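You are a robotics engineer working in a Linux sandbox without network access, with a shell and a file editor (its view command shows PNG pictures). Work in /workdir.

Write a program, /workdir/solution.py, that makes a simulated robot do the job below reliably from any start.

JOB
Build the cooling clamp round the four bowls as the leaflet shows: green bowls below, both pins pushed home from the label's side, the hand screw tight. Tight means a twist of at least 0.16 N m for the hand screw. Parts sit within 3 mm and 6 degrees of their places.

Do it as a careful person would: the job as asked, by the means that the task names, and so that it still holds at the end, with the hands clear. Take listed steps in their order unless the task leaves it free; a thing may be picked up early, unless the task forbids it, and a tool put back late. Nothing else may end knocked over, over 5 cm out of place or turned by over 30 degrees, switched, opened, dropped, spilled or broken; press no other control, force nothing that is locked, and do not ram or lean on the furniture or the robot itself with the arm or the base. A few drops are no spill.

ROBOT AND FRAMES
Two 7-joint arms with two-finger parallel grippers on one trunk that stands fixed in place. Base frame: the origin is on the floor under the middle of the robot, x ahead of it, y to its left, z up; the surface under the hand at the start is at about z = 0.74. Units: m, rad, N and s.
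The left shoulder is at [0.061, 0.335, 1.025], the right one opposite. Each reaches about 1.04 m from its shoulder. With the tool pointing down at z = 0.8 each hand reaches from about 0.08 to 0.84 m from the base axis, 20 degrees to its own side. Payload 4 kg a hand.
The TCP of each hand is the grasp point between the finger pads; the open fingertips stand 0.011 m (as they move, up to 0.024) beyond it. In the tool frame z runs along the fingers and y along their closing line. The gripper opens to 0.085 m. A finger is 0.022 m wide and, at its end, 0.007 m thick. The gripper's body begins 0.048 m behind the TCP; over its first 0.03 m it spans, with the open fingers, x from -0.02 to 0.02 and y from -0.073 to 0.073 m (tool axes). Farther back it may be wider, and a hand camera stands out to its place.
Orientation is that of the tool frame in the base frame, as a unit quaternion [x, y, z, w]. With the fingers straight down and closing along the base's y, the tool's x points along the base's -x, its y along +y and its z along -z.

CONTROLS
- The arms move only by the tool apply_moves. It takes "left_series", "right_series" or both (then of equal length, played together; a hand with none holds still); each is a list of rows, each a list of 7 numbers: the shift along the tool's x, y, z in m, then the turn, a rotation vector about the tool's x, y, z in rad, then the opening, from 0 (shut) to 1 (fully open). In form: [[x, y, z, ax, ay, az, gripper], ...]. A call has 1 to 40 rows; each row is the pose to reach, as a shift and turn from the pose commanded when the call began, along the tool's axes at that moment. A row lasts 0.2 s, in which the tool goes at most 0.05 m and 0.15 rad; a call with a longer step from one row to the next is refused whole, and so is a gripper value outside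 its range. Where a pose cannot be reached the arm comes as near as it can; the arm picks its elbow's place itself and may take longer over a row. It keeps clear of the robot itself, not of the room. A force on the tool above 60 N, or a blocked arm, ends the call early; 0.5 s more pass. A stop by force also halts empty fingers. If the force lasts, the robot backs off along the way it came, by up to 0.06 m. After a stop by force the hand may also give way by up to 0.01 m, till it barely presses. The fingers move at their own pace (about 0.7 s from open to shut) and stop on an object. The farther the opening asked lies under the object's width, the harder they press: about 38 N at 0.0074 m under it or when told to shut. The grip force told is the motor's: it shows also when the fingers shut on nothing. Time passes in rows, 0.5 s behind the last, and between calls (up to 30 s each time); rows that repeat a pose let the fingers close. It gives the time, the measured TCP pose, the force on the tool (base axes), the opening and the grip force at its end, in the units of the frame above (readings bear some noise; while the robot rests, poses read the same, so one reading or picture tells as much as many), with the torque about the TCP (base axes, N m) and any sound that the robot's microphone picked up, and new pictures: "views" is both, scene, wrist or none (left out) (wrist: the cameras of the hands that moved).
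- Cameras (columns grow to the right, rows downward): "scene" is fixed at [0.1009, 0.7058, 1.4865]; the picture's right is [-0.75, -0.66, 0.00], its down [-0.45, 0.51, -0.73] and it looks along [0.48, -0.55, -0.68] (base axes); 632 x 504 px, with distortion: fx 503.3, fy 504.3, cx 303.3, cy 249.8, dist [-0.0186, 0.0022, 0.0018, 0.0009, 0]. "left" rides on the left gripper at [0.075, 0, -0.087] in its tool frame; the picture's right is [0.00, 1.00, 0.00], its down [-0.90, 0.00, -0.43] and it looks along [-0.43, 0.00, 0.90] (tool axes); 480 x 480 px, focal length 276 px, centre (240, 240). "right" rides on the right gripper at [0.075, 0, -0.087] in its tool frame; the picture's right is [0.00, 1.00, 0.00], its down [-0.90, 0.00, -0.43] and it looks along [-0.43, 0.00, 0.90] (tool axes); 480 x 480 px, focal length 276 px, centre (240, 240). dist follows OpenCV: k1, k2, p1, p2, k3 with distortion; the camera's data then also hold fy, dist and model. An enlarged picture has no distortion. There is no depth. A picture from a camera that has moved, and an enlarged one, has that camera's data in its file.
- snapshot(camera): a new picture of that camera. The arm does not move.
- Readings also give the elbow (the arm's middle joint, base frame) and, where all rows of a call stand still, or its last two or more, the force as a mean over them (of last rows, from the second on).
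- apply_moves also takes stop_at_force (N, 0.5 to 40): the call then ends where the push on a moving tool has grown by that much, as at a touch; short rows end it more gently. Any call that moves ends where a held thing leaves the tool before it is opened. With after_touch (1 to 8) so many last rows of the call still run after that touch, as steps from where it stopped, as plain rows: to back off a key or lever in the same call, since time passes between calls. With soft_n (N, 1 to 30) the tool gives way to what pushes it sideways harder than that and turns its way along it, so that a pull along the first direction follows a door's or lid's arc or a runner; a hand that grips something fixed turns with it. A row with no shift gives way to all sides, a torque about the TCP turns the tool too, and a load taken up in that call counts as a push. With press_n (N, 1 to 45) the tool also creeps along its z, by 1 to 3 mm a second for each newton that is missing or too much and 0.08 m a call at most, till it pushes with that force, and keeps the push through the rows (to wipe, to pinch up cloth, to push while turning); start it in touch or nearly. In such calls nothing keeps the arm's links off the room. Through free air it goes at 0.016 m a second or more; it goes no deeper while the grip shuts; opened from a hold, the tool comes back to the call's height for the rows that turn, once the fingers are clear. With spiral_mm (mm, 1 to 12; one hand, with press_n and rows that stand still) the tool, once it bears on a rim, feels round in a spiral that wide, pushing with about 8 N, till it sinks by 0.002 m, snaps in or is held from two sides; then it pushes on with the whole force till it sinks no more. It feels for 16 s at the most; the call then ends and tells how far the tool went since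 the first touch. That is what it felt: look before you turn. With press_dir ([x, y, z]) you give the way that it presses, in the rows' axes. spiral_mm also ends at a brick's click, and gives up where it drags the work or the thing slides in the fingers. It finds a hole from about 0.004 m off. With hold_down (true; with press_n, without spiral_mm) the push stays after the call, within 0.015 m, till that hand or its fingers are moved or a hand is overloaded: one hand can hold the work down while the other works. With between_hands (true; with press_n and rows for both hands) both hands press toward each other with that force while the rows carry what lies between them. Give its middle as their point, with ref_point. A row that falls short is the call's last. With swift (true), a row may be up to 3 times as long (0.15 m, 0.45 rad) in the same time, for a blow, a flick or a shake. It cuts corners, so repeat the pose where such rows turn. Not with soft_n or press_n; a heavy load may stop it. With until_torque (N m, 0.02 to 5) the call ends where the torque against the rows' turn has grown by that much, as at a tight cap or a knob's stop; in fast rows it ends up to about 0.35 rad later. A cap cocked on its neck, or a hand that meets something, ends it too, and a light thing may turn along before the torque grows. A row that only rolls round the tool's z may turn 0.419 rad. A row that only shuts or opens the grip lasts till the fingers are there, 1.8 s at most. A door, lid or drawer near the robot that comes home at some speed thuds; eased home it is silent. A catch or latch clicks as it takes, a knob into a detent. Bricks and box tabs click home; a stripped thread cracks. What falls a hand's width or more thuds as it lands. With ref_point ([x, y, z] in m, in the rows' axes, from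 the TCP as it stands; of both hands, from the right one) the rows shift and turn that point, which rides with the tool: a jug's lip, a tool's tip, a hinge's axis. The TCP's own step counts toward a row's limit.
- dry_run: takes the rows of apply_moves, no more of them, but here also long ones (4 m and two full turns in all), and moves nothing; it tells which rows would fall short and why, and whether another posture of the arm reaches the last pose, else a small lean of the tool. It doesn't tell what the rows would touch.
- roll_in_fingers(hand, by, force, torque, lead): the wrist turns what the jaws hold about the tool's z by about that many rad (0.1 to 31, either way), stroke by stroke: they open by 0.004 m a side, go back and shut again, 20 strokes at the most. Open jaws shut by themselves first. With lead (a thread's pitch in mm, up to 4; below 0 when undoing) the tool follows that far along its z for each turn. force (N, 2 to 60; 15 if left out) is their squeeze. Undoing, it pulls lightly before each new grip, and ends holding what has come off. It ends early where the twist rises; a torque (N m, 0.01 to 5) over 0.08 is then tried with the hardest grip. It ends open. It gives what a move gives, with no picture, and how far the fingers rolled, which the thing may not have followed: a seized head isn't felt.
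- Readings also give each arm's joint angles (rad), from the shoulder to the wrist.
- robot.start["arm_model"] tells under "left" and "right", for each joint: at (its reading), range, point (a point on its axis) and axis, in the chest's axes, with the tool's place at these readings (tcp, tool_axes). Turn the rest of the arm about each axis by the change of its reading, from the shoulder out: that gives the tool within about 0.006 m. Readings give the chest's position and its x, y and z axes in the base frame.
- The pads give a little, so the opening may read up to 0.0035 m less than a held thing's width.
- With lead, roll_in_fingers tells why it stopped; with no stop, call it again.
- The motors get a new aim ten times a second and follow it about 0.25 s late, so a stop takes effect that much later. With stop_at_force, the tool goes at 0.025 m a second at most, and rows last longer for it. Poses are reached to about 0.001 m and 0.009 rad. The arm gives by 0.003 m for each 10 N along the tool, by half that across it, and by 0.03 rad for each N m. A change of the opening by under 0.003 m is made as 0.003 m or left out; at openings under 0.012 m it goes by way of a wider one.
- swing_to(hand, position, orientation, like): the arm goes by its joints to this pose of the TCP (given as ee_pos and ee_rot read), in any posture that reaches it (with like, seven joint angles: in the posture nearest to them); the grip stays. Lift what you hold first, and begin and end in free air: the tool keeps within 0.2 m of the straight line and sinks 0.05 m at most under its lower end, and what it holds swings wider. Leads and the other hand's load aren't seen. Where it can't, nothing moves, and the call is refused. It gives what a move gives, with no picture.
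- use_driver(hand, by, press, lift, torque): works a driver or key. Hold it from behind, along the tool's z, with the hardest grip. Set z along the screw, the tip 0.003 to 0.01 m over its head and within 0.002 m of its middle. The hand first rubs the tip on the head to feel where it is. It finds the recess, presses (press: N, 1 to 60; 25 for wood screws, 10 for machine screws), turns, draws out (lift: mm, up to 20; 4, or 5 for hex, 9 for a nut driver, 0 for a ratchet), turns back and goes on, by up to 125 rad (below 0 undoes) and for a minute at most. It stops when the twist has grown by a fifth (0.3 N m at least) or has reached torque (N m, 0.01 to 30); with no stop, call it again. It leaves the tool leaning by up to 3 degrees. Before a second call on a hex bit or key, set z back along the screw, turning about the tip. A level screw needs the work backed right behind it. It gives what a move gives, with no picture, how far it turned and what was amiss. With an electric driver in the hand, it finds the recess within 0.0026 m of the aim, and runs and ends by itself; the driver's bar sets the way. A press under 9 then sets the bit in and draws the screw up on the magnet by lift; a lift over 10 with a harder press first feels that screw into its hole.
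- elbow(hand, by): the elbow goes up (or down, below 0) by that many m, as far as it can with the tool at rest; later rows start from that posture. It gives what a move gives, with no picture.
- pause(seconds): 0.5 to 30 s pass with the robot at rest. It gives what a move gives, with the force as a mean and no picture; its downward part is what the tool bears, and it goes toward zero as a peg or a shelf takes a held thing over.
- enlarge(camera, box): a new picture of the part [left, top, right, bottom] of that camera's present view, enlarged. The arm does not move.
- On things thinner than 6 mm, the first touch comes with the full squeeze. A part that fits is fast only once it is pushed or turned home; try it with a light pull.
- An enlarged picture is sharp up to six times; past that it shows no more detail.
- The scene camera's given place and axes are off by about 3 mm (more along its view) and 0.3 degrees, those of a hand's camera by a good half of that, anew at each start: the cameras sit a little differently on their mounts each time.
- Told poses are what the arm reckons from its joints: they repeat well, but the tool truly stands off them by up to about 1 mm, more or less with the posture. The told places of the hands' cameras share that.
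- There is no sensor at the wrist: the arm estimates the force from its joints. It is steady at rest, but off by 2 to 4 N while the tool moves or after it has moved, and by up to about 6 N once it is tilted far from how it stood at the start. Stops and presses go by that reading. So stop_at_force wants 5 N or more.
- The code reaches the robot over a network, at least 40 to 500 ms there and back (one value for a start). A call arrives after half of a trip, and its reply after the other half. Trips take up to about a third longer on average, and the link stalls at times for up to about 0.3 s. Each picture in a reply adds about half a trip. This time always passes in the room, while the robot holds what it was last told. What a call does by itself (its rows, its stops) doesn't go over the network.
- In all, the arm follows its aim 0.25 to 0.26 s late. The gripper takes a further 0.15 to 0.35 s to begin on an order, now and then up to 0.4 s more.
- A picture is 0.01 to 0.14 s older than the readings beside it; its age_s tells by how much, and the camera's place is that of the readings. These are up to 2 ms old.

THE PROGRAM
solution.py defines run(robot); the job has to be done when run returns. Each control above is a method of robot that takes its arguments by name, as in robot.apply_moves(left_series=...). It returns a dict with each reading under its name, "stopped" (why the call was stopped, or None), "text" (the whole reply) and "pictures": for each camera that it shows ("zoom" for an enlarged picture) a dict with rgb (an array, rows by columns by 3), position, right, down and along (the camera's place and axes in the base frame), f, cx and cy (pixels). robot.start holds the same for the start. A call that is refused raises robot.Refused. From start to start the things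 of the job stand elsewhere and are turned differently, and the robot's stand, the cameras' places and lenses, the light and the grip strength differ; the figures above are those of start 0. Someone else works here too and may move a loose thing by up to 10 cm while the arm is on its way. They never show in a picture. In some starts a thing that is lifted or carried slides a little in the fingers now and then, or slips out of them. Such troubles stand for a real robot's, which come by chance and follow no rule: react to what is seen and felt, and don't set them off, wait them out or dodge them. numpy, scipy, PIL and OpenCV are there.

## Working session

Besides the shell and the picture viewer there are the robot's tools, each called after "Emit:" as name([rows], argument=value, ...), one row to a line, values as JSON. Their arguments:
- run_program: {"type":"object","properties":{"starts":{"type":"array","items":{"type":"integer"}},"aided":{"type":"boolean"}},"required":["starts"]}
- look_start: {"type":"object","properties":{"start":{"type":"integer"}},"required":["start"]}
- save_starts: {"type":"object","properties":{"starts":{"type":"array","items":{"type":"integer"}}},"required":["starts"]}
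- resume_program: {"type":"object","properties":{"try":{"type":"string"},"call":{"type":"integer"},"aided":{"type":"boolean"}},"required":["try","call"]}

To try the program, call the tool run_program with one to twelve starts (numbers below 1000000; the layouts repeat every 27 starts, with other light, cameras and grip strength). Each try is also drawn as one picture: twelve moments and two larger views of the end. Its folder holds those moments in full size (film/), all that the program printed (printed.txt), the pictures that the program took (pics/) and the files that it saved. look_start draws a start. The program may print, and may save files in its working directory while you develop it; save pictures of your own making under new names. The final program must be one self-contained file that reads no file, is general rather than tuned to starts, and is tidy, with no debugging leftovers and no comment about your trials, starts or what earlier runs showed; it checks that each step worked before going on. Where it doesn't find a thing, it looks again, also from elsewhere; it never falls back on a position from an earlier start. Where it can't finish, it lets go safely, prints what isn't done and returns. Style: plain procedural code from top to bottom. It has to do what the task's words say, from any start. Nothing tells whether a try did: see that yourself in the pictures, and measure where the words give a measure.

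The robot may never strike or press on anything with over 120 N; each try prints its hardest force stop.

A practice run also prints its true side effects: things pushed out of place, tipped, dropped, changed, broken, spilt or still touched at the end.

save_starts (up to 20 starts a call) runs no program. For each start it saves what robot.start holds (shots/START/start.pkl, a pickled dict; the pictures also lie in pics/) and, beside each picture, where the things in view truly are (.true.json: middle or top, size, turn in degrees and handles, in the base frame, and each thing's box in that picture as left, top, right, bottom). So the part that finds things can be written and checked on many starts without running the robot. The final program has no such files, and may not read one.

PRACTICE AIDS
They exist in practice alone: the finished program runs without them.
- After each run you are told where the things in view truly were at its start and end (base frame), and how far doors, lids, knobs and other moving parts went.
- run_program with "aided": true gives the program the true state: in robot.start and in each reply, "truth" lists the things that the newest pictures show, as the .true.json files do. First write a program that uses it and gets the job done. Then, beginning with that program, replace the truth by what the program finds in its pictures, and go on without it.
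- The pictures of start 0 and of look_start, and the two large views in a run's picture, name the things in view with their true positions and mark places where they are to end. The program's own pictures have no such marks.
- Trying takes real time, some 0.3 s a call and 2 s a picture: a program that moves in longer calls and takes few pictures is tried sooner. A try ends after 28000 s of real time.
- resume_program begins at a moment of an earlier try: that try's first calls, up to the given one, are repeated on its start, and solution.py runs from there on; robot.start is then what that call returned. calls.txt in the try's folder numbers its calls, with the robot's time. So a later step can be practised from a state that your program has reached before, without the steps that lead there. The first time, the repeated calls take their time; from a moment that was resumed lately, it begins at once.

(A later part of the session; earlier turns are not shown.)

```bash
cd /workdir; wc dev/src/*.py; cat dev/src/a_core.py dev/src/b_models.py
```

```text
  269  1500 11742 dev/src/a_core.py
  148   815  6421 dev/src/b_models.py
   78   577  4463 dev/src/c_find.py
  322  1806 14788 dev/src/d_motion.py
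  330  2140 16396 dev/src/e_stock.py
  682  3870 31954 dev/src/f_steps.py
 1829 10708 85764 total
"""Builds the cooling clamp: rods, bowls, former, yoke, pins and hand screw, in the leaflet's order."""

import contextlib
import itertools

import cv2
import numpy as np
from scipy.spatial import ConvexHull
from scipy.spatial.transform import Rotation

X, Y, Z = np.eye(3)

# What the program knows about the robot and the room at the moment.
state = {}


# ---------------------------------------------------------------- geometry

def unit(vector):
    return vector / np.linalg.norm(vector, axis=-1, keepdims=True)


def turn(axis, degrees):
    return Rotation.from_rotvec(np.radians(degrees) * np.asarray(axis, float)).as_matrix()


def heading(degrees):
    return np.array([np.cos(np.radians(degrees)), np.sin(np.radians(degrees)), 0.0])


def bearing(vector):
    return np.degrees(np.arctan2(vector[1], vector[0]))


def wrapped(angle, period=360.0):
    return (angle + period / 2) % period - period / 2


def flat(vector):
    return np.hypot(vector[0], vector[1])


def frame(position, axes=None):
    pose = np.eye(4)
    pose[:3, 3] = position
    if axes is not None:
        pose[:3, :3] = axes
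    return pose


def carry(pose, points):
    return np.asarray(points, float) @ pose[:3, :3].T + pose[:3, 3]


def tilt(pose):
    return np.degrees(np.arccos(np.clip(pose[2, 2], -1, 1)))


def faces_of(solid):
    """The planes round a solid, which is the hull of its points, as rows of an outward normal and an offset."""
    return np.unique(ConvexHull(solid).equations.round(6), axis=0)


# ---------------------------------------------------------------- pictures

def colours(rgb):
    """Brightness, red over green and blue over green, all as logarithms."""
    logs = np.log(np.asarray(rgb, np.float32) + 8)
    return np.dstack([logs.mean(2), logs[..., 0] - logs[..., 1], logs[..., 2] - logs[..., 1]])


def grey_level(rgb):
    """The colour of the plain grey table top, which serves as the white balance."""
    colour = colours(cv2.blur(rgb, (5, 5)))[:260].reshape(-1, 3)
    grey = colour[(np.abs(colour[:, 1]) < 0.12) & (np.abs(colour[:, 2] + 0.06) < 0.15) & (colour[:, 0] > 4.2)]
    return np.median(grey, axis=0) if len(grey) > 500 else np.array([4.9, -0.02, -0.07])


def make_view(picture, grey, eye):
    """A picture ready for measuring. "cover" holds 1 / depth of whatever is known to block each pixel."""
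    return {"colour": colours(picture["rgb"]) - grey.astype(np.float32),
            "cover": np.zeros(picture["rgb"].shape[:2], np.float32),
            "eye": np.array(eye),
            "axes": unit(np.array([picture["right"], picture["down"], picture["along"]], float)),
            "f": picture["f"], "centre": np.array([picture["cx"], picture["cy"]]) - 0.5}


def project(view, points):
    local = (np.asarray(points) - view["eye"]) @ view["axes"].T
    return view["centre"] + view["f"] * local[..., :2] / np.maximum(local[..., 2:], 0.01)


def sample(image, pixels):
    pixels = np.asarray(pixels, np.float32)
    grid = pixels.reshape(-1, pixels.shape[-2], 2)
    values = cv2.remap(image, grid[..., 0], grid[..., 1], cv2.INTER_LINEAR, borderMode=cv2.BORDER_REPLICATE)
    return values.reshape(pixels.shape[:-1] + image.shape[2:])


def nearest(image, pixels):
    column, row = np.moveaxis(np.rint(pixels).astype(int), -1, 0)
    return image[row.clip(0, image.shape[0] - 1), column.clip(0, image.shape[1] - 1)]


def visible(view, points, pixels):
    inside = np.all((pixels > 3) & (pixels < np.array(view["cover"].shape[::-1]) - 4), axis=-1)
    depth = (points - view["eye"]) @ view["axes"][2]
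    return inside & (depth > 0.01) & (nearest(view["cover"], pixels) * (depth - 0.003) < 1)


def pixels_inside(shape, corners):
    """The rows and columns of the pixels within the hull of the corners."""
    hull = cv2.convexHull(np.rint(corners).clip(-20000, 20000).astype(np.int32))
    return np.nonzero(cv2.fillConvexPoly(np.zeros(shape, np.uint8), hull, 1))


def behind(view, solids):
    """The view with these solids added to its cover."""
    cover = view["cover"].copy()
    for solid in solids:
        local = (solid - view["eye"]) @ view["axes"].T
        if np.sum(local[:, 2] > 0.02) > 2:
            rows, columns = pixels_inside(cover.shape, project(view, solid[local[:, 2] > 0.02]))
            rays = np.c_[(np.c_[columns, rows] - view["centre"]) / view["f"], np.ones(len(rows))]
            faces = faces_of(local)
            fronts = faces[faces[:, 3] > 0]
            nearness = (rays @ (fronts[:, :3] / -fronts[:, 3:]).T).min(1, initial=50)
            cover[rows, columns] = np.maximum(cover[rows, columns], nearness)
    return {**view, "cover": cover}


# ---------------------------------------------------------------- fitting outlines to pictures
# An outline is an array with one row for each point on an edge: the point, the edge's direction, and
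# the mix of colours that is stronger on the edge's left than on its right (zero for any contrast).

ANY, DARK, BLACK = (0, 0, 0), (-0.7, 0, 0), (-0.6, -0.5, 0.4)
BLUE, RED, GREEN, YELLOW = (0, -0.7, 0.7), (0, 1, 0), (0, -0.8, -0.3), (0, 0, -0.8)
PALE, PALE_ON_BLUE, BRASS_ON_RED = (0.3, -0.7, 0.7), (0.4, 0.6, 0), (0.2, -0.6, -0.6)


def edge(start, end, mix, count):
    start, end = np.asarray(start, float), np.asarray(end, float)
    points = start + np.linspace(0.08, 0.92, count)[:, None] * (end - start)
    return np.hstack([points, np.tile([*unit(end - start), *mix], (count, 1))])


def loop(points, mix):
    """A closed curve that runs anticlockwise as seen from above."""
    directions = unit(np.roll(points, -1, 0) - np.roll(points, 1, 0))
    return np.hstack([points, directions, np.tile(mix, (len(points), 1))])


def circle(centre, radius, mix, count):
    angles = np.arange(count) * 2 * np.pi / count
    return loop(centre + np.reshape(radius, (-1, 1)) * np.c_[np.cos(angles), np.sin(angles), 0 * angles], mix)


def rectangle(centre, half_x, half_y, mix, step):
    c = np.add(centre, np.array([[1, -1, 0], [1, 1, 0], [-1, 1, 0], [-1, -1, 0]]) * [half_x, half_y, 0])
    return np.vstack([edge(c[i - 1], c[i], mix, 2 + int(flat(c[i] - c[i - 1]) / step)) for i in range(4)])


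def prism_ends(eye, section, bottom, top):
    """The stretches of an upright prism's two end faces that bound it as the eye sees it."""
    front = np.sum((eye - section[:, :3]) * np.cross(section[:, 3:6], Z), axis=1) > 0
    ends = []
    for height, face_shows in ((top, eye[2] > top), (bottom, eye[2] < bottom)):
        rows = section[front != face_shows].copy()
        rows[:, 2] = height
        rows[:, 3:6] *= 1 if eye[2] > height else -1
        ends.append(rows)
    return np.vstack(ends)


def cylinder_sides(eye, radius, bottom, top, mix, count):
    """The two sides of a cylinder round the z axis as the eye sees them."""
    toward = unit(eye * [1, 1, 0] + 1e-9)
    sine = min(radius / (flat(eye) + 1e-9), 0.99)
    right = radius * (sine * toward + np.sqrt(1 - sine ** 2) * np.cross(Z, toward))
    left = 2 * radius * sine * toward - right
    return np.vstack([edge(bottom * Z + right, top * Z + right, mix, count),
                      edge(top * Z + left, bottom * Z + left, mix, count)])


def edge_profiles(view, pixels, normals, mixes, reach):
    """For each point of an outline, the contrast at the steps of a line across it."""
    step = max(reach / 16, 0.5)
    colour = cv2.GaussianBlur(view["colour"], (0, 0), max(0.7, 0.7 * step))
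    steps = np.arange(-18, 19) * step
    along = normals[:, ::-1] * [1, -1] * max(step, 1.0)
    across = pixels[:, None] + steps[:, None] * normals[:, None]
    lines = np.mean([sample(colour, across + k * along[:, None]) for k in (-2, -1, 0, 1, 2)], axis=0)
    drop = lines[:, :-4] + lines[:, 1:-3] - lines[:, 3:-1] - lines[:, 4:]
    contrast = np.where(mixes.any(1)[:, None], np.einsum("ntc,nc->nt", drop, mixes).clip(0),
                        np.linalg.norm(drop * [0.7, 1, 1], axis=2))
    return contrast / 2, step


def nudged(pose, moves):
    """The pose after a shift (first three numbers) and a turn about its origin (last three)."""
    return frame(pose[:3, 3] + moves[:3], Rotation.from_rotvec(moves[3:]).as_matrix() @ pose[:3, :3])


def freedoms(shifts, turns=()):
    """The ways in which a pose may be wrong: shifts in m and turns in degrees, each as a vector."""
    return np.array([[*s, 0, 0, 0] for s in shifts] + [[0, 0, 0, *np.radians(t)] for t in turns])


def edge_evidence(views, outline, pose, ways, spread):
    """Contrast profiles across the outline, and how many steps each way of moving shifts each point."""
    profiles, slopes, sizes = [], [], []
    for view in views:
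        rows = outline(carry(np.linalg.inv(pose), view["eye"]))
        points = carry(pose, rows[:, :3])
        pixels = project(view, points)
        seen = visible(view, points, pixels)
        if seen.sum() < 4:
            continue
        rows, points, pixels = rows[seen], points[seen], pixels[seen]
        directions = unit(project(view, points + 1e-4 * rows[:, 3:6] @ pose[:3, :3].T) - pixels)
        normals = directions[:, ::-1] * [-1, 1]
        moved = [project(view, carry(nudged(pose, 0.01 * way), rows[:, :3])) for way in ways]
        slope = np.einsum("wnc,nc->nw", 100 * (moved - pixels), normals)
        reach = np.clip(1.3 * np.percentile(np.linalg.norm(slope * spread, axis=1), 85), 5, 120)
        contrast, step = edge_profiles(view, pixels, normals, rows[:, 6:], reach)
        profiles.append(contrast)
        slopes.append(slope / step)
        sizes.append(step * np.linalg.norm(points - view["eye"], axis=1) / view["f"])
    if sum(map(len, profiles)) < 12:
        return None
    return np.vstack(profiles), np.vstack(slopes), np.concatenate(sizes)


def fit(views, outline, pose, ways, faint=0.06, slack=0.0006):
    """Moves a part's outline onto the edges in the views.

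    Gives the pose, and the share of the outline in sight that lies within `slack` of an edge
    with more than the contrast `faint`.
    """
    dice = np.random.default_rng(0)
    total = np.zeros(len(ways))
    support = 0.0
    for spread in (1.0, 0.4, 0.15, 0.0, 0.0):
        evidence = edge_evidence(views, outline, pose, ways, spread)
        if evidence is None:
            return pose, 0.0
        contrast, slopes, sizes = evidence
        rows = np.arange(len(contrast))
        move = np.zeros(len(ways))
        if spread:
            merit = np.pad(contrast / (contrast + 0.1 * contrast.max(1, keepdims=True) + faint), ((0, 0), (1, 1)))
            for width in spread * np.array([0.6, 0.3, 0.12, 0.05]):
                trials = move + np.vstack([np.zeros(len(ways)), dice.normal(0, width, (700, len(ways)))])
                places = np.clip(np.rint(trials @ slopes.T + 17), 0, 34).astype(int)
                move = trials[np.argmax(merit[rows, places].mean(1) - 0.01 * ((total + trials) ** 2).sum(1))]
        else:
            peak = np.argmax(contrast * np.exp(-0.5 * ((np.arange(33) - 16) / 4.0) ** 2), axis=1).clip(1, 31)
            before, top, after = (contrast[rows, peak + k] for k in (-1, 0, 1))
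            offsets = peak - 16 + (0.5 * (after - before) / np.maximum(2 * top - before - after, 1e-6)).clip(-1, 1)
            clear = (top > faint) * top / (top + 2 * faint)
            allowed = np.maximum(2.5, slack / sizes)
            for _ in range(6):
                misses = offsets - slopes @ move
                weighted = slopes.T * clear * np.clip(1 - (misses / (1.5 * allowed)) ** 2, 0, 1) ** 2 / allowed ** 2
                move = np.linalg.solve(weighted @ slopes + np.eye(len(ways)), weighted @ offsets - total)
            support = np.mean((top > faint) & (np.abs(misses) < allowed))
        pose = nudged(pose, move @ ways)
        total += move
    return pose, support


# ---------------------------------------------------------------- outlines of the parts

SOCKETS = np.array([[1, -1, 0], [1, 1, 0], [-1, 1, 0], [-1, -1, 0]]) * 0.0515
POSTS = np.array([[0, -0.102, 0], [0, 0.102, 0]])
LABEL = (-0.0609, 0, -0.0003)


def pads_outline(eye):
    """The open finger pads in the tool's frame."""
    edges = []
    for side in (1, -1):
        shape = [((0.011, 0.0490, 0.0076), (0.011, 0.0435, 0.0076)),
                 ((0.007, 0.0423, 0.0098), (-0.007, 0.0423, 0.0098)),
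                 ((-0.011, 0.0429, 0.006), (-0.011, 0.0429, -0.022)),
                 ((0.011, 0.0442, 0.007), (0.011, 0.0442, -0.025)),
                 ((0.011, 0.0494, 0.007), (0.011, 0.0494, -0.025)),
                 ((0.011, 0.0495, -0.0265), (0.011, 0.0445, -0.0265))]
        edges += [edge(np.multiply(a, (1, side, 1)), np.multiply(b, (1, side, 1)), ANY, 10) for a, b in shape]
    return np.vstack(edges)


def base_outline(eye):
    """Origin: the middle of the plate's top. The label is on the side of -x."""
    edges = [prism_ends(eye, rectangle(0 * Z, 0.0716, 0.1215, BLUE, 0.007), -0.010, -0.0006),
             rectangle(LABEL, 0.0072, 0.0351, PALE_ON_BLUE, 0.007)]
    edges += [circle(socket + 0.0228 * Z, 0.005, DARK, 10) for socket in SOCKETS]
    edges += [rectangle(post + 0.1155 * Z, 0.0078, 0.0078, ANY, 0.0045) for post in POSTS]
    return np.vstack(edges)


def rod_outline(eye):
    """Origin: the middle of the lower end."""
    return np.vstack([cylinder_sides(eye, 0.005, 0.001, 0.074, ANY, 16),
                      prism_ends(eye, circle(0 * Z, 0.0047, ANY, 24), 0.0004, 0.0746)])


def standing_rod_outline(eye):
    """A rod in its holder."""
    return np.vstack([cylinder_sides(eye, 0.005, 0.03, 0.074, ANY, 5), circle(0.0745 * Z, 0.0048, PALE, 20),
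                      circle(0.0247 * Z, 0.013, ANY, 16)])


def green_outline(eye):
    """Origin: the middle of the rim."""
    return circle(0 * Z, 0.0656, GREEN, 72)


def gold_outline(eye):
    return circle(0 * Z, 0.0656, YELLOW, 72)


def former_outline(eye):
    """Origin: the middle of the knob's top."""
    return np.vstack([circle(-0.027 * Z, 0.052, ANY, 56), circle(0 * Z, 0.0168, ANY, 24)])


def yoke_outline(eye):
    """Origin: the middle of the top face, with y along the bar."""
    edges = [prism_ends(eye, rectangle(0 * Z, 0.0159, 0.1196, RED, 0.0065), -0.0138, -0.0003),
             circle(0 * Z, 0.0112, BRASS_ON_RED, 20)]
    return np.vstack(edges + [rectangle(post, 0.0087, 0.0087, ANY, 0.005) for post in POSTS])


def pin_outline(eye):
    """Origin: where the shaft leaves the head. The tip is on the side of -z."""
    return np.vstack([prism_ends(eye, circle(0 * Z, 0.0062, YELLOW, 20), 0.0002, 0.0168),
                      cylinder_sides(eye, 0.0064, 0, 0.016, YELLOW, 6),
                      cylinder_sides(eye, 0.003, -0.045, -0.004, ANY, 13),
                      prism_ends(eye, circle(0 * Z, 0.0011, ANY, 10), -0.0499, -0.049)[5:]])


def screw_outline(eye):
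    """Origin: the middle of the knob's top, with a lobe along x."""
    lobes = 0.0185 + 0.00136 * np.cos(np.arange(72) * np.pi / 6)
    return prism_ends(eye, circle(0 * Z, lobes, BLACK, 72), -0.0123, -0.0013)


def fallen_screw_outline(eye):
    """A screw on its side, whose lobes may point any way."""
    return np.vstack([prism_ends(eye, circle(0 * Z, 0.0186, BLACK, 28), -0.0123, -0.0013),
                      cylinder_sides(eye, 0.0186, -0.0123, -0.0013, BLACK, 3),
                      cylinder_sides(eye, 0.004, -0.041, -0.026, ANY, 6)])


# ---------------------------------------------------------------- the room that the parts take up

def drum(radius, bottom, top, centre=0 * Z, top_radius=None):
    return np.vstack([circle(centre + bottom * Z, radius, ANY, 16),
                      circle(centre + top * Z, top_radius or radius, ANY, 16)])[:, :3]


def block(low, high):
    return np.array(np.meshgrid(*zip(low, high))).reshape(3, -1).T


BOWL_SOLID = [drum(0.039, -0.033, 0.001, top_radius=0.068)]
SOLIDS = {
    "base": [block((-0.072, -0.122, -0.01), (0.072, 0.122, 0))]
            + [block(post - (0.012, 0.012, 0), post + (0.012, 0.012, 0.082)) for post in POSTS]
            + [block(post + (-0.008, -0.008, 0.082), post + (0.008, 0.008, 0.116)) for post in POSTS]
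            + [drum(0.011, 0, 0.024, socket) for socket in SOCKETS],
    "rod": [drum(0.0055, 0, 0.075)],
    "green bowl": BOWL_SOLID,
    "gold bowl": BOWL_SOLID,
    "former": [drum(0.036, -0.056, -0.027, top_radius=0.053), drum(0.0185, -0.027, 0)],
    "yoke": [block((-0.016, y, -0.014), (0.016, y + 0.04, 0)) for y in np.arange(-0.12, 0.1, 0.04)],
    "pin": [drum(0.007, 0, 0.018), drum(0.0035, -0.05, 0)],
    "screw": [drum(0.02, -0.014, 0), drum(0.0045, -0.042, -0.014)],
}


# The board, and the room behind it that is left to the leaflet, as they lie round the base at first.
SURROUNDINGS = [block((-0.09, -0.45, -0.03), (0.24, 0.45, -0.01))] + [
    block((0.247 + 0.02 * i, -0.3, -0.03), (0.44, 0.3, 0.012 + 0.034 * i)) for i in range(8)]
HOLDERS = {"rod": drum(0.013, 0, 0.025), "screw": drum(0.011, 0, 0.02),
           "pin": block((-0.012, -0.008, 0), (0.012, 0.008, 0.015))}


def solids_of(kind, pose):
    return [carry(pose, points) for points in SOLIDS[kind]]


def middle_of(kind, pose):
    return np.vstack(solids_of(kind, pose)).mean(0)


def fingertip(gap):
    """How far the fingertips stand beyond the TCP."""
    return 0.0235 - 0.0125 * (gap / 0.085) ** 1.7


def finger_solids(gap):
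    """The fingers and the palm in the tool's frame."""
    inner, tip = gap / 2, fingertip(gap)
    pad = block((-0.0115, inner, tip - 0.038), (0.0115, inner + 0.0075, tip))
    back = np.vstack([block((-0.008, inner + 0.005, tip - 0.014), (0.008, inner + 0.014, tip - 0.008)),
                      block((-0.014, inner, tip - 0.052), (0.014, inner + 0.022, tip - 0.036))])
    links = np.vstack([block((-0.02, inner, tip - 0.05), (0.02, inner + 0.033, tip - 0.047)),
                       block((-0.02, 0.005, -0.075), (0.02, 0.064 + 0.11 * gap, -0.06))])
    palm = block((-0.02, -0.03, -0.075), (0.02, 0.03, -0.048))
    return [part * [1, side, 1] for part in (pad, back, links) for side in (1, -1)] + [palm]


def hand_solids(gap):
    """The gripper with its camera and the wrist."""
    return finger_solids(gap) + [block((0.03, -0.046, -0.125), (0.098, 0.046, -0.083)), drum(0.046, -0.2, -0.085)]
```

```bash
cd /workdir; cat dev/src/c_find.py dev/src/d_motion.py
```

```text
# ---------------------------------------------------------------- finding parts in a view

# For each kind of part: its outline, a point on it, the colour that shows there (limits for brightness,
# red over green and blue over green), the faintest edge that counts, and how true the outline is (m).
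LOOKS = {
    "base": (base_outline, (0, 0.09, 0), ((-2, 1), (-1, -0.17), (-0.08, 1)), 0.08, 0.0006),
    "rod": (rod_outline, (0, 0, 0.073), ((-1.2, 2), (-0.2, 0.15), (-0.28, 0.2)), 0.04, 0.0005),
    "green bowl": (green_outline, (0, 0, -0.01), ((-3, 2), (-2, -0.1), (-2, -0.1)), 0.1, 0.0014),
    "gold bowl": (gold_outline, (0, 0, -0.01), ((-3, 2), (0, 0.4), (-2, -0.42)), 0.08, 0.0014),
    "former": (former_outline, (0, 0, 0), ((-1.2, 0.5), (0.12, 0.45), (-0.62, -0.18)), 0.025, 0.0008),
    "yoke": (yoke_outline, (0, 0.05, 0), ((-2, 1), (0.55, 3), (-0.4, 1)), 0.1, 0.0006),
    "pin": (pin_outline, (0, 0, 0.009), ((-1, 1), (0.05, 0.45), (-3, -0.75)), 0.05, 0.0005),
    "screw": (screw_outline, (0, 0, -0.003), ((-3, -0.65), (-0.13, 0.13), (-0.17, 0.17)), 0.1, 0.0007),
}

# Rings (radius, height) on the round parts, and the share of them that has to show the part's colour.
BOWL_BODY = (((0.058, -0.002), (0.048, -0.002)), 0.4)
BODIES = {"green bowl": BOWL_BODY, "gold bowl": BOWL_BODY,
          "former": (((0.01, -0.002), (0.03, -0.027), (0.044, -0.027)), 0.8)}


def has_colour(view, kind, points):
    pixels = project(view, points)
    low, high = np.transpose(LOOKS[kind][2])
    colour = nearest(cv2.blur(view["colour"], (3, 3)), pixels)
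    return visible(view, points, pixels) & np.all((colour > low) & (colour < high), axis=-1)


def has_body(view, kind, pose):
    """Tells the round parts apart, whose outlines are much alike, by the colour inside the outline."""
    if kind not in BODIES:
        return True
    rings, share = BODIES[kind]
    points = carry(pose, np.vstack([circle(height * Z, radius, ANY, 16)[:, :3] for radius, height in rings]))
    return has_colour(view, kind, points).sum() >= share * visible(view, points, project(view, points)).sum()


def scan(view, kind, outline, rests):
    """Slides the part over the work area in each of its resting poses and gives the best matches."""
    colour = cv2.GaussianBlur(view["colour"], (0, 0), 1.2)
    slope_x, slope_y = (cv2.Sobel(colour, cv2.CV_32F, dx, 1 - dx) / 2 for dx in (1, 0))
    step = 0.002 if kind in ("rod", "pin", "screw", "former") else 0.004
    grid = np.array(np.meshgrid(np.arange(*state["area"][0], step), np.arange(*state["area"][1], step), 0))
    grid = grid.reshape(3, -1).T
    faint = LOOKS[kind][3]
    matches = []
    for rest in rests:
        shifts = grid[has_colour(view, kind, grid + carry(rest, LOOKS[kind][1]))]
        tiles = np.floor(shifts[:, 0] / 0.04) * 1000 + np.floor(shifts[:, 1] / 0.04)
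        for tile in np.unique(tiles):
            here = shifts[tiles == tile]
            pose = frame(here.mean(0)) @ rest
            rows = outline(carry(np.linalg.inv(pose), view["eye"]))
            rows = rows[::1 + len(rows) // 70]
            middle = carry(pose, rows[:, :3])
            along = unit(project(view, middle + 1e-4 * rows[:, 3:6] @ pose[:3, :3].T) - project(view, middle))
            points = here[:, None] + carry(rest, rows[:, :3])
            pixels = project(view, points)
            dx, dy = nearest(slope_x, pixels), nearest(slope_y, pixels)
            across, lengthwise = dx * along[:, 1:] - dy * along[:, :1], dx * along[:, :1] + dy * along[:, 1:]
            mixes = rows[:, 6:]
            contrast = np.where(mixes.any(1), (across * mixes).sum(2) - np.abs((lengthwise * mixes).sum(2)),
                                np.linalg.norm(across, axis=2) - 1.5 * np.linalg.norm(lengthwise, axis=2)).clip(0)
            seen = visible(view, points, pixels)
            score = (seen * contrast / (contrast + faint)).sum(1) / np.maximum(seen.sum(1), 0.7 * len(rows))
            matches.append((score.max(), frame(here[score.argmax()]) @ rest))
    best = []
    for score, pose in sorted(matches, key=lambda match: -match[0]):
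        middle = middle_of(kind, pose)
        if score > 0.2 and len(best) < 8 and all(flat(middle - other) > 0.02 for other, _, _ in best):
            best.append((middle, score, pose))
    return [(score, pose) for _, score, pose in best]


def fit_part(views, kind, pose, ways, outline=None):
    return fit(views, outline or LOOKS[kind][0], pose, ways, *LOOKS[kind][3:])


# ---------------------------------------------------------------- readings and cameras

HANDS = ("left", "right")
SIDE = {"left": 1, "right": -1}


def other(hand):
    return HANDS[hand == "left"]


def command(name, **arguments):
    try:
        reply = getattr(state["robot"], name)(**arguments)
    except state["robot"].Refused as refusal:
        raise RuntimeError(f"the robot refused a move ({refusal})") from None
    state["reading"].update(reply)
    return reply


def tool_pose(hand):
    reading = state["reading"]
    return frame(reading[hand + "_ee_pos"], Rotation.from_quat(reading[hand + "_ee_rot"]).as_matrix())


def finger_gap(hand):
    return state["reading"][hand + "_finger_gap"]


def force_on(hand):
    return np.array(state["reading"][hand + "_ft_force"])


def hand_view(hand, picture):
    camera, tool = state["camera"][hand], tool_pose(hand)
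    view = make_view(picture, camera["grey"], carry(tool, camera["eye"]))
    return behind(view, [carry(tool, points) for points in finger_solids(finger_gap(hand))])


def calibrate_camera(hand, picture):
    """Finds where the camera really sits on the hand from where it sees the open finger pads."""
    tool, grey = tool_pose(hand), grey_level(picture["rgb"])
    view = make_view(picture, grey, picture["position"])
    seen, support = fit([view], pads_outline, tool, freedoms(0.005 * np.eye(3), [0.5 * view["axes"][2]]))
    shift = tool[:3, 3] - seen[:3, 3] if support > 0.75 else 0
    state["camera"][hand] = {"grey": grey, "f": view["f"], "centre": view["centre"],
                             "eye": carry(np.linalg.inv(tool), view["eye"] + shift),
                             "axes": view["axes"] @ tool[:3, :3]}
    return support > 0.75


def look(hand, points=None, margin=0.01):
    """A new view from the hand's camera, enlarged round the points if any are given."""
    if points is None:
        return hand_view(hand, command("snapshot", camera=hand)["pictures"][hand])
    camera = state["camera"][hand]
    local = carry(np.linalg.inv(tool_pose(hand)), np.vstack(points))
    pixels = project(camera, local).clip(0, 480)
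    border = margin * camera["f"] / np.linalg.norm(local - camera["eye"], axis=1).min()
    size = int(np.clip(np.ptp(pixels, axis=0).max() + 2 * border, 80, 480))
    left, top = (int(np.clip(c - size / 2, 0, 480 - size)) for c in (pixels.min(0) + pixels.max(0)) / 2)
    reply = command("enlarge", camera=hand, box=[left, top, left + size, top + size])
    return hand_view(hand, reply["pictures"]["zoom"])


# ---------------------------------------------------------------- moving the arms

def tool_axes(yaw, pitch=0.0, roll=0.0):
    """Fingers straight down, then rolled, pitched so that they point ahead, and turned by the yaw."""
    return turn(Z, yaw) @ turn(Y, -pitch) @ turn(X, roll) @ np.diag([-1.0, 1.0, -1.0])


def lean_and_yaw(hand, pose):
    """Splits the tool's orientation into a lean and a yaw within the range of that hand's wrist."""
    lean = np.cross(-Z, pose[:3, 2])
    lean *= np.arccos(np.clip(-pose[2, 2], -1, 1)) / (np.linalg.norm(lean) + 1e-9)
    upright = Rotation.from_rotvec(-lean).apply(-pose[:3, 0])
    return lean, wrapped(bearing(upright) - 110 * SIDE[hand]) + 110 * SIDE[hand]


def between(hand, start, end, share):
    (lean_a, yaw_a), (lean_b, yaw_b) = lean_and_yaw(hand, start), lean_and_yaw(hand, end)
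    axes = Rotation.from_rotvec(lean_a + share * (lean_b - lean_a)).as_matrix()
    return frame(start[:3, 3] + share * (end[:3, 3] - start[:3, 3]), axes @ tool_axes(yaw_a + share * (yaw_b - yaw_a)))


def line(hand, start, end, step, turn_step=7.0):
    """Poses along the straight way from start to end, without the start."""
    (lean_a, yaw_a), (lean_b, yaw_b) = lean_and_yaw(hand, start), lean_and_yaw(hand, end)
    angle = abs(yaw_b - yaw_a) + np.degrees(np.linalg.norm(lean_b - lean_a))
    count = 1 + int(max(np.linalg.norm(end[:3, 3] - start[:3, 3]) / step, angle / turn_step))
    return [between(hand, start, end, (i + 1) / count) for i in range(count)]


def rows_for(hand, poses):
    """The rows that lead through the poses. Their rotation vectors go on growing past half a turn."""
    back, rows, swing = np.linalg.inv(tool_pose(hand)), [], 0 * Z
    for move in (back @ pose for pose in poses):
        short = Rotation.from_matrix(move[:3, :3]).as_rotvec()
        long = short - 2 * np.pi * unit(short + 1e-12)
        swing = long if np.linalg.norm(long - swing) < np.linalg.norm(short - swing) else short
        rows.append([*move[:3, 3], *swing, state["opening"][hand]])
    return rows


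def glide(hand, *poses, step=0.035, **options):
    """Moves in straight lines through the poses. Gives the reason if the robot stopped on the way."""
    path = [tool_pose(hand)]
    for pose in poses:
        path += line(hand, path[-1], pose, step)
    size = 24 if step > 0.01 else 36
    for first in range(1, len(path), size):
        stretch = path[first:first + size]
        stretch = (line(hand, tool_pose(hand), stretch[0], max(step, 0.02)) + stretch[1:])[:39]
        rows = rows_for(hand, stretch + stretch[-1:])
        stopped = command("apply_moves", **{hand + "_series": rows}, **options)["stopped"]
        if stopped and "left the tool" in stopped:
            command("pause", seconds=1)
        if stopped:
            return stopped
    return None


def is_at(hand, pose, distance, degrees):
    miss = np.linalg.inv(tool_pose(hand)) @ pose
    angle = np.degrees(Rotation.from_matrix(miss[:3, :3]).magnitude())
    return np.linalg.norm(miss[:3, 3]) < distance and angle < degrees


def settle(hand, pose):
    """Goes to a pose nearby, and corrects once more if the arm ends up beside it."""
    for _ in range(2):
        glide(hand, pose, step=0.012)
        check_load(hand)
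        if is_at(hand, pose, 0.0006, 0.35):
            break


def raised(pose, height):
    return frame(height * Z) @ pose


def set_gap(hand, gap):
    state["opening"][hand] = float(np.clip(gap / 0.085, 0, 1))
    command("apply_moves", **{hand + "_series": [[0.0] * 6 + [state["opening"][hand]]] * 4})


def from_shoulder(hand, pose):
    """The vector from the shoulder to the middle of the wrist."""
    return carry(pose, (0, 0, -0.3095)) - state["shoulder"][hand]


def strain(hand, pose):
    """A cost that grows toward the ends of the arm's reach and of the wrist's turn; infinite beyond them."""
    arm = from_shoulder(hand, pose)
    length = np.linalg.norm(arm)
    yaw = SIDE[hand] * (lean_and_yaw(hand, pose)[1] - np.clip(bearing(arm), -50, 50))
    if not 0.275 < length < 0.728 or not -35 < yaw < 270:
        return np.inf
    return max(0, length - 0.66) / 0.03 + max(0, 0.36 - length) / 0.04 + max(0, -10 - yaw) / 15


def within_reach(hand, pose):
    """The pose, shifted as little as needed to lie well inside the arm's reach."""
    arm = from_shoulder(hand, pose)
    near, far = (np.sqrt(max(length ** 2 - arm[2] ** 2, 0)) for length in (0.31, 0.725))
    return frame((np.clip(flat(arm), near, far) - flat(arm)) * unit(arm * [1, 1, 0])) @ pose


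# ---------------------------------------------------------------- keeping clear of things

CELL, CORNER = 0.002, np.array([0.1, -0.75])


def built_solids(kinds):
    return [points for kind, place in state["built"] if kind in kinds
            for points in solids_of(kind, state["base"] @ place)]


def obstacles(without=None):
    """The solids of everything known on the table, but for one loose thing and the bowls that a former sits in."""
    if state["base"] is None:
        return []
    kinds = [kind for kind in SOLIDS if not ("bowl" in kind and without and without["kind"] == "former")]
    loose = [solid for thing in state["things"] if thing is not without
             for solid in solids_of(thing["kind"], thing["pose"])]
    return state["surroundings"] + solids_of("base", state["base"]) + built_solids(kinds) + loose


def behind_obstacles(view, without=None):
    """The view with the obstacles in its cover, other than the flat ones that parts may lie on."""
    return behind(view, [solid for solid in obstacles(without) if solid[:, 2].max() > state["board"] + 0.012])


def clearance(walls, points):
    """How far the points stay from the walls, up to 0.012 m; below zero where they enter one."""
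    least, first, last = 0.012, points.min(0, initial=9), points.max(0, initial=-9)
    for low, high, faces in walls:
        if np.all((last > low - 0.012) & (first < high + 0.012)):
            near = points[np.all((points > low - 0.012) & (points < high + 0.012), axis=1)]
            least = (near @ faces[:, :3].T + faces[:, 3]).max(1).min(initial=least)
    return least


def depth_in(heights, points):
    """How far the lowest of the points lies under the height map."""
    return np.max(nearest(heights, (points[:, :2] - CORNER) / CELL) - points[:, 2])


def surface_points(solid):
    """Points all over a solid, a few millimetres apart."""
    steps = [np.linspace(low, high, 2 + int((high - low) / 0.007)) for low, high in zip(solid.min(0), solid.max(0))]
    grid, faces = np.array(np.meshgrid(*steps)).reshape(3, -1).T, faces_of(solid)
    heights = grid @ faces[:, :3].T + faces[:, 3]
    moved = grid - heights.max(1, keepdims=True) * faces[heights.argmax(1), :3]
    return np.vstack([solid, moved[np.abs(heights.max(1) + 0.0025) < 0.0026]])


def hand_points(gap, load=()):
    """Points all over the hand and the solids that it carries, in the tool's frame."""
    return np.vstack([surface_points(solid) for solid in hand_solids(gap) + list(load)])


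def wrist_bent_back(hand):
    return state["reading"][hand + "_joint angles"][5] < 0


def untangle(hand):
    """Goes up into free air and swings the arm back into its usual posture."""
    here, height = tool_pose(hand), state["board"] + 0.27
    glide(hand, within_reach(hand, raised(here, max(0.01, height - here[2, 3]))))
    goal = within_reach(hand, frame((0.48, here[1, 3], height + 0.03), tool_axes(60 * SIDE[hand])))
    with contextlib.suppress(RuntimeError):
        command("swing_to", hand=hand, position=list(goal[:3, 3]), like=state["posture"][hand],
                orientation=list(Rotation.from_matrix(goal[:3, :3]).as_quat()))


def best_option(options, gap, solids, approach=0.0, rise=0.06):
    """Picks from (cost, hand, tool pose) one that the arm reaches with room all round the hand.

    The hand also needs room to come along its fingers by `approach`, and to go straight up by `rise`.
    Heights count four times, as a few millimetres are room enough over a top.
    """
    table = block((0, -1, 0), (1.2, 1, state["board"] - 0.012))
    solids = [(solid - 0.003 * Z) * [1, 1, 4] for solid in solids + [table]]
    walls = [(solid.min(0), solid.max(0), faces_of(solid)) for solid in solids]
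    top = max(solid[:, 2].max() for solid in solids) + 0.012
    points, shares = hand_points(gap), np.linspace(0, 1, 4)[:, None]
    ranked = []
    for cost, hand, pose in options:
        cost += max(strain(hand, pose), strain(hand, raised(pose @ frame(-approach * Z), 0.02)))
        if np.isfinite(cost):
            shifts = np.unique(np.vstack([-approach * shares * pose[:3, 2], rise * shares * Z]), axis=0)
            swept = (carry(pose, points) + shifts[:, None]).reshape(-1, 3) * [1, 1, 4]
            room = clearance(walls, swept[swept[:, 2] < top])
            cost += np.interp(room, (-0.001, 0.002, 0.004, 0.008, 0.012), (12, 7, 4, 1.2, 0))
            if room > -0.001:
                ranked.append((cost + state["whim"] * state["dice"].random(), hand, pose))
    ranked = sorted(ranked, key=lambda option: option[0])[:8]
    for number, (_, hand, pose) in enumerate(ranked + ranked):
        if number == len(ranked):
            untangle(hand)
        if not state["load"][other(hand)]:
            park(other(hand), pose)
        way = [within_reach(hand, raised(p, 0.06)) for p in line(hand, tool_pose(hand), pose, 0.15, 40)] + [pose]
        if "short" not in command("dry_run", **{hand + "_series": rows_for(hand, way)})["text"]:
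            return hand, pose
    raise RuntimeError("no hand gets there")


def free_heights():
    """A map of how high the hand has to be over each spot to pass well clear of everything."""
    heights = np.full((850, 500), state["board"] + 0.02, np.float32)
    for solid in obstacles():
        spots = pixels_inside(heights.shape, (solid[:, :2] - CORNER) / CELL)
        heights[spots] = np.maximum(heights[spots], solid[:, 2].max())
    return cv2.dilate(heights, cv2.getStructuringElement(cv2.MORPH_ELLIPSE, (19, 19))) + 0.012


def solids_of_hand(hand):
    return [carry(tool_pose(hand), solid) for solid in hand_solids(finger_gap(hand))]


def loaded_hand_points(hand):
    load = state["load"][hand]
    return hand_points(max(finger_gap(hand), 0.085 * state["opening"][hand]),
                       solids_of(load["kind"], load["pose"]) if load else ())


def with_room(hand, pose):
    """The pose, raised as far as needed to be well clear of everything."""
    return raised(pose, max(0, depth_in(free_heights(), carry(pose, loaded_hand_points(hand))) - 0.006))


def travel(hand, goal):
    """Goes up as far as the things on the way need, across, and down to the goal."""
    for attempt in range(2):
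        if attempt or wrist_bent_back(hand) and goal[2, 2] < -0.85:
            untangle(hand)
        points, heights, start = loaded_hand_points(hand), free_heights(), tool_pose(hand)
        way = [start] + [within_reach(hand, pose) for pose in line(hand, start, goal, 0.012, 3)[:-1]] + [goal]
        needed = np.array([pose[2, 3] + depth_in(heights, carry(pose, points)) for pose in way])
        cruise = np.minimum(np.maximum.accumulate(needed), np.maximum.accumulate(needed[::-1])[::-1])
        cruise = cv2.dilate(cruise[None], np.ones((1, 7)))[0]
        way = [within_reach(hand, raised(pose, max(0, height - pose[2, 3]))) for pose, height in zip(way, cruise)]
        glide(hand, *way[:-1:2], way[-1], goal, step=0.026 if state["load"][hand] else 0.035)
        check_load(hand)
        if is_at(hand, goal, 0.012, 5):
            return
    raise RuntimeError(f"the {hand} hand did not get where it was sent")


def park(hand, wanted=None):
    """Takes the hand up and to its own side, away from the base and from the pose wanted for the other hand."""
    side = SIDE[hand]
    border = 0.0 if state["base"] is None else side * state["base"][1, 3]
    if wanted is not None:
        border = max(border, *(side * carry(wanted, [0 * Z, -0.3 * Z])[:, 1] + 0.02))
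    if side * tool_pose(hand)[1, 3] < border + 0.25 or tool_pose(hand)[2, 3] < state["board"] + 0.2:
        spot = (0.52, side * (border + 0.38), state["board"] + 0.28)
        travel(hand, within_reach(hand, frame(spot, tool_axes(45 * side))))
```

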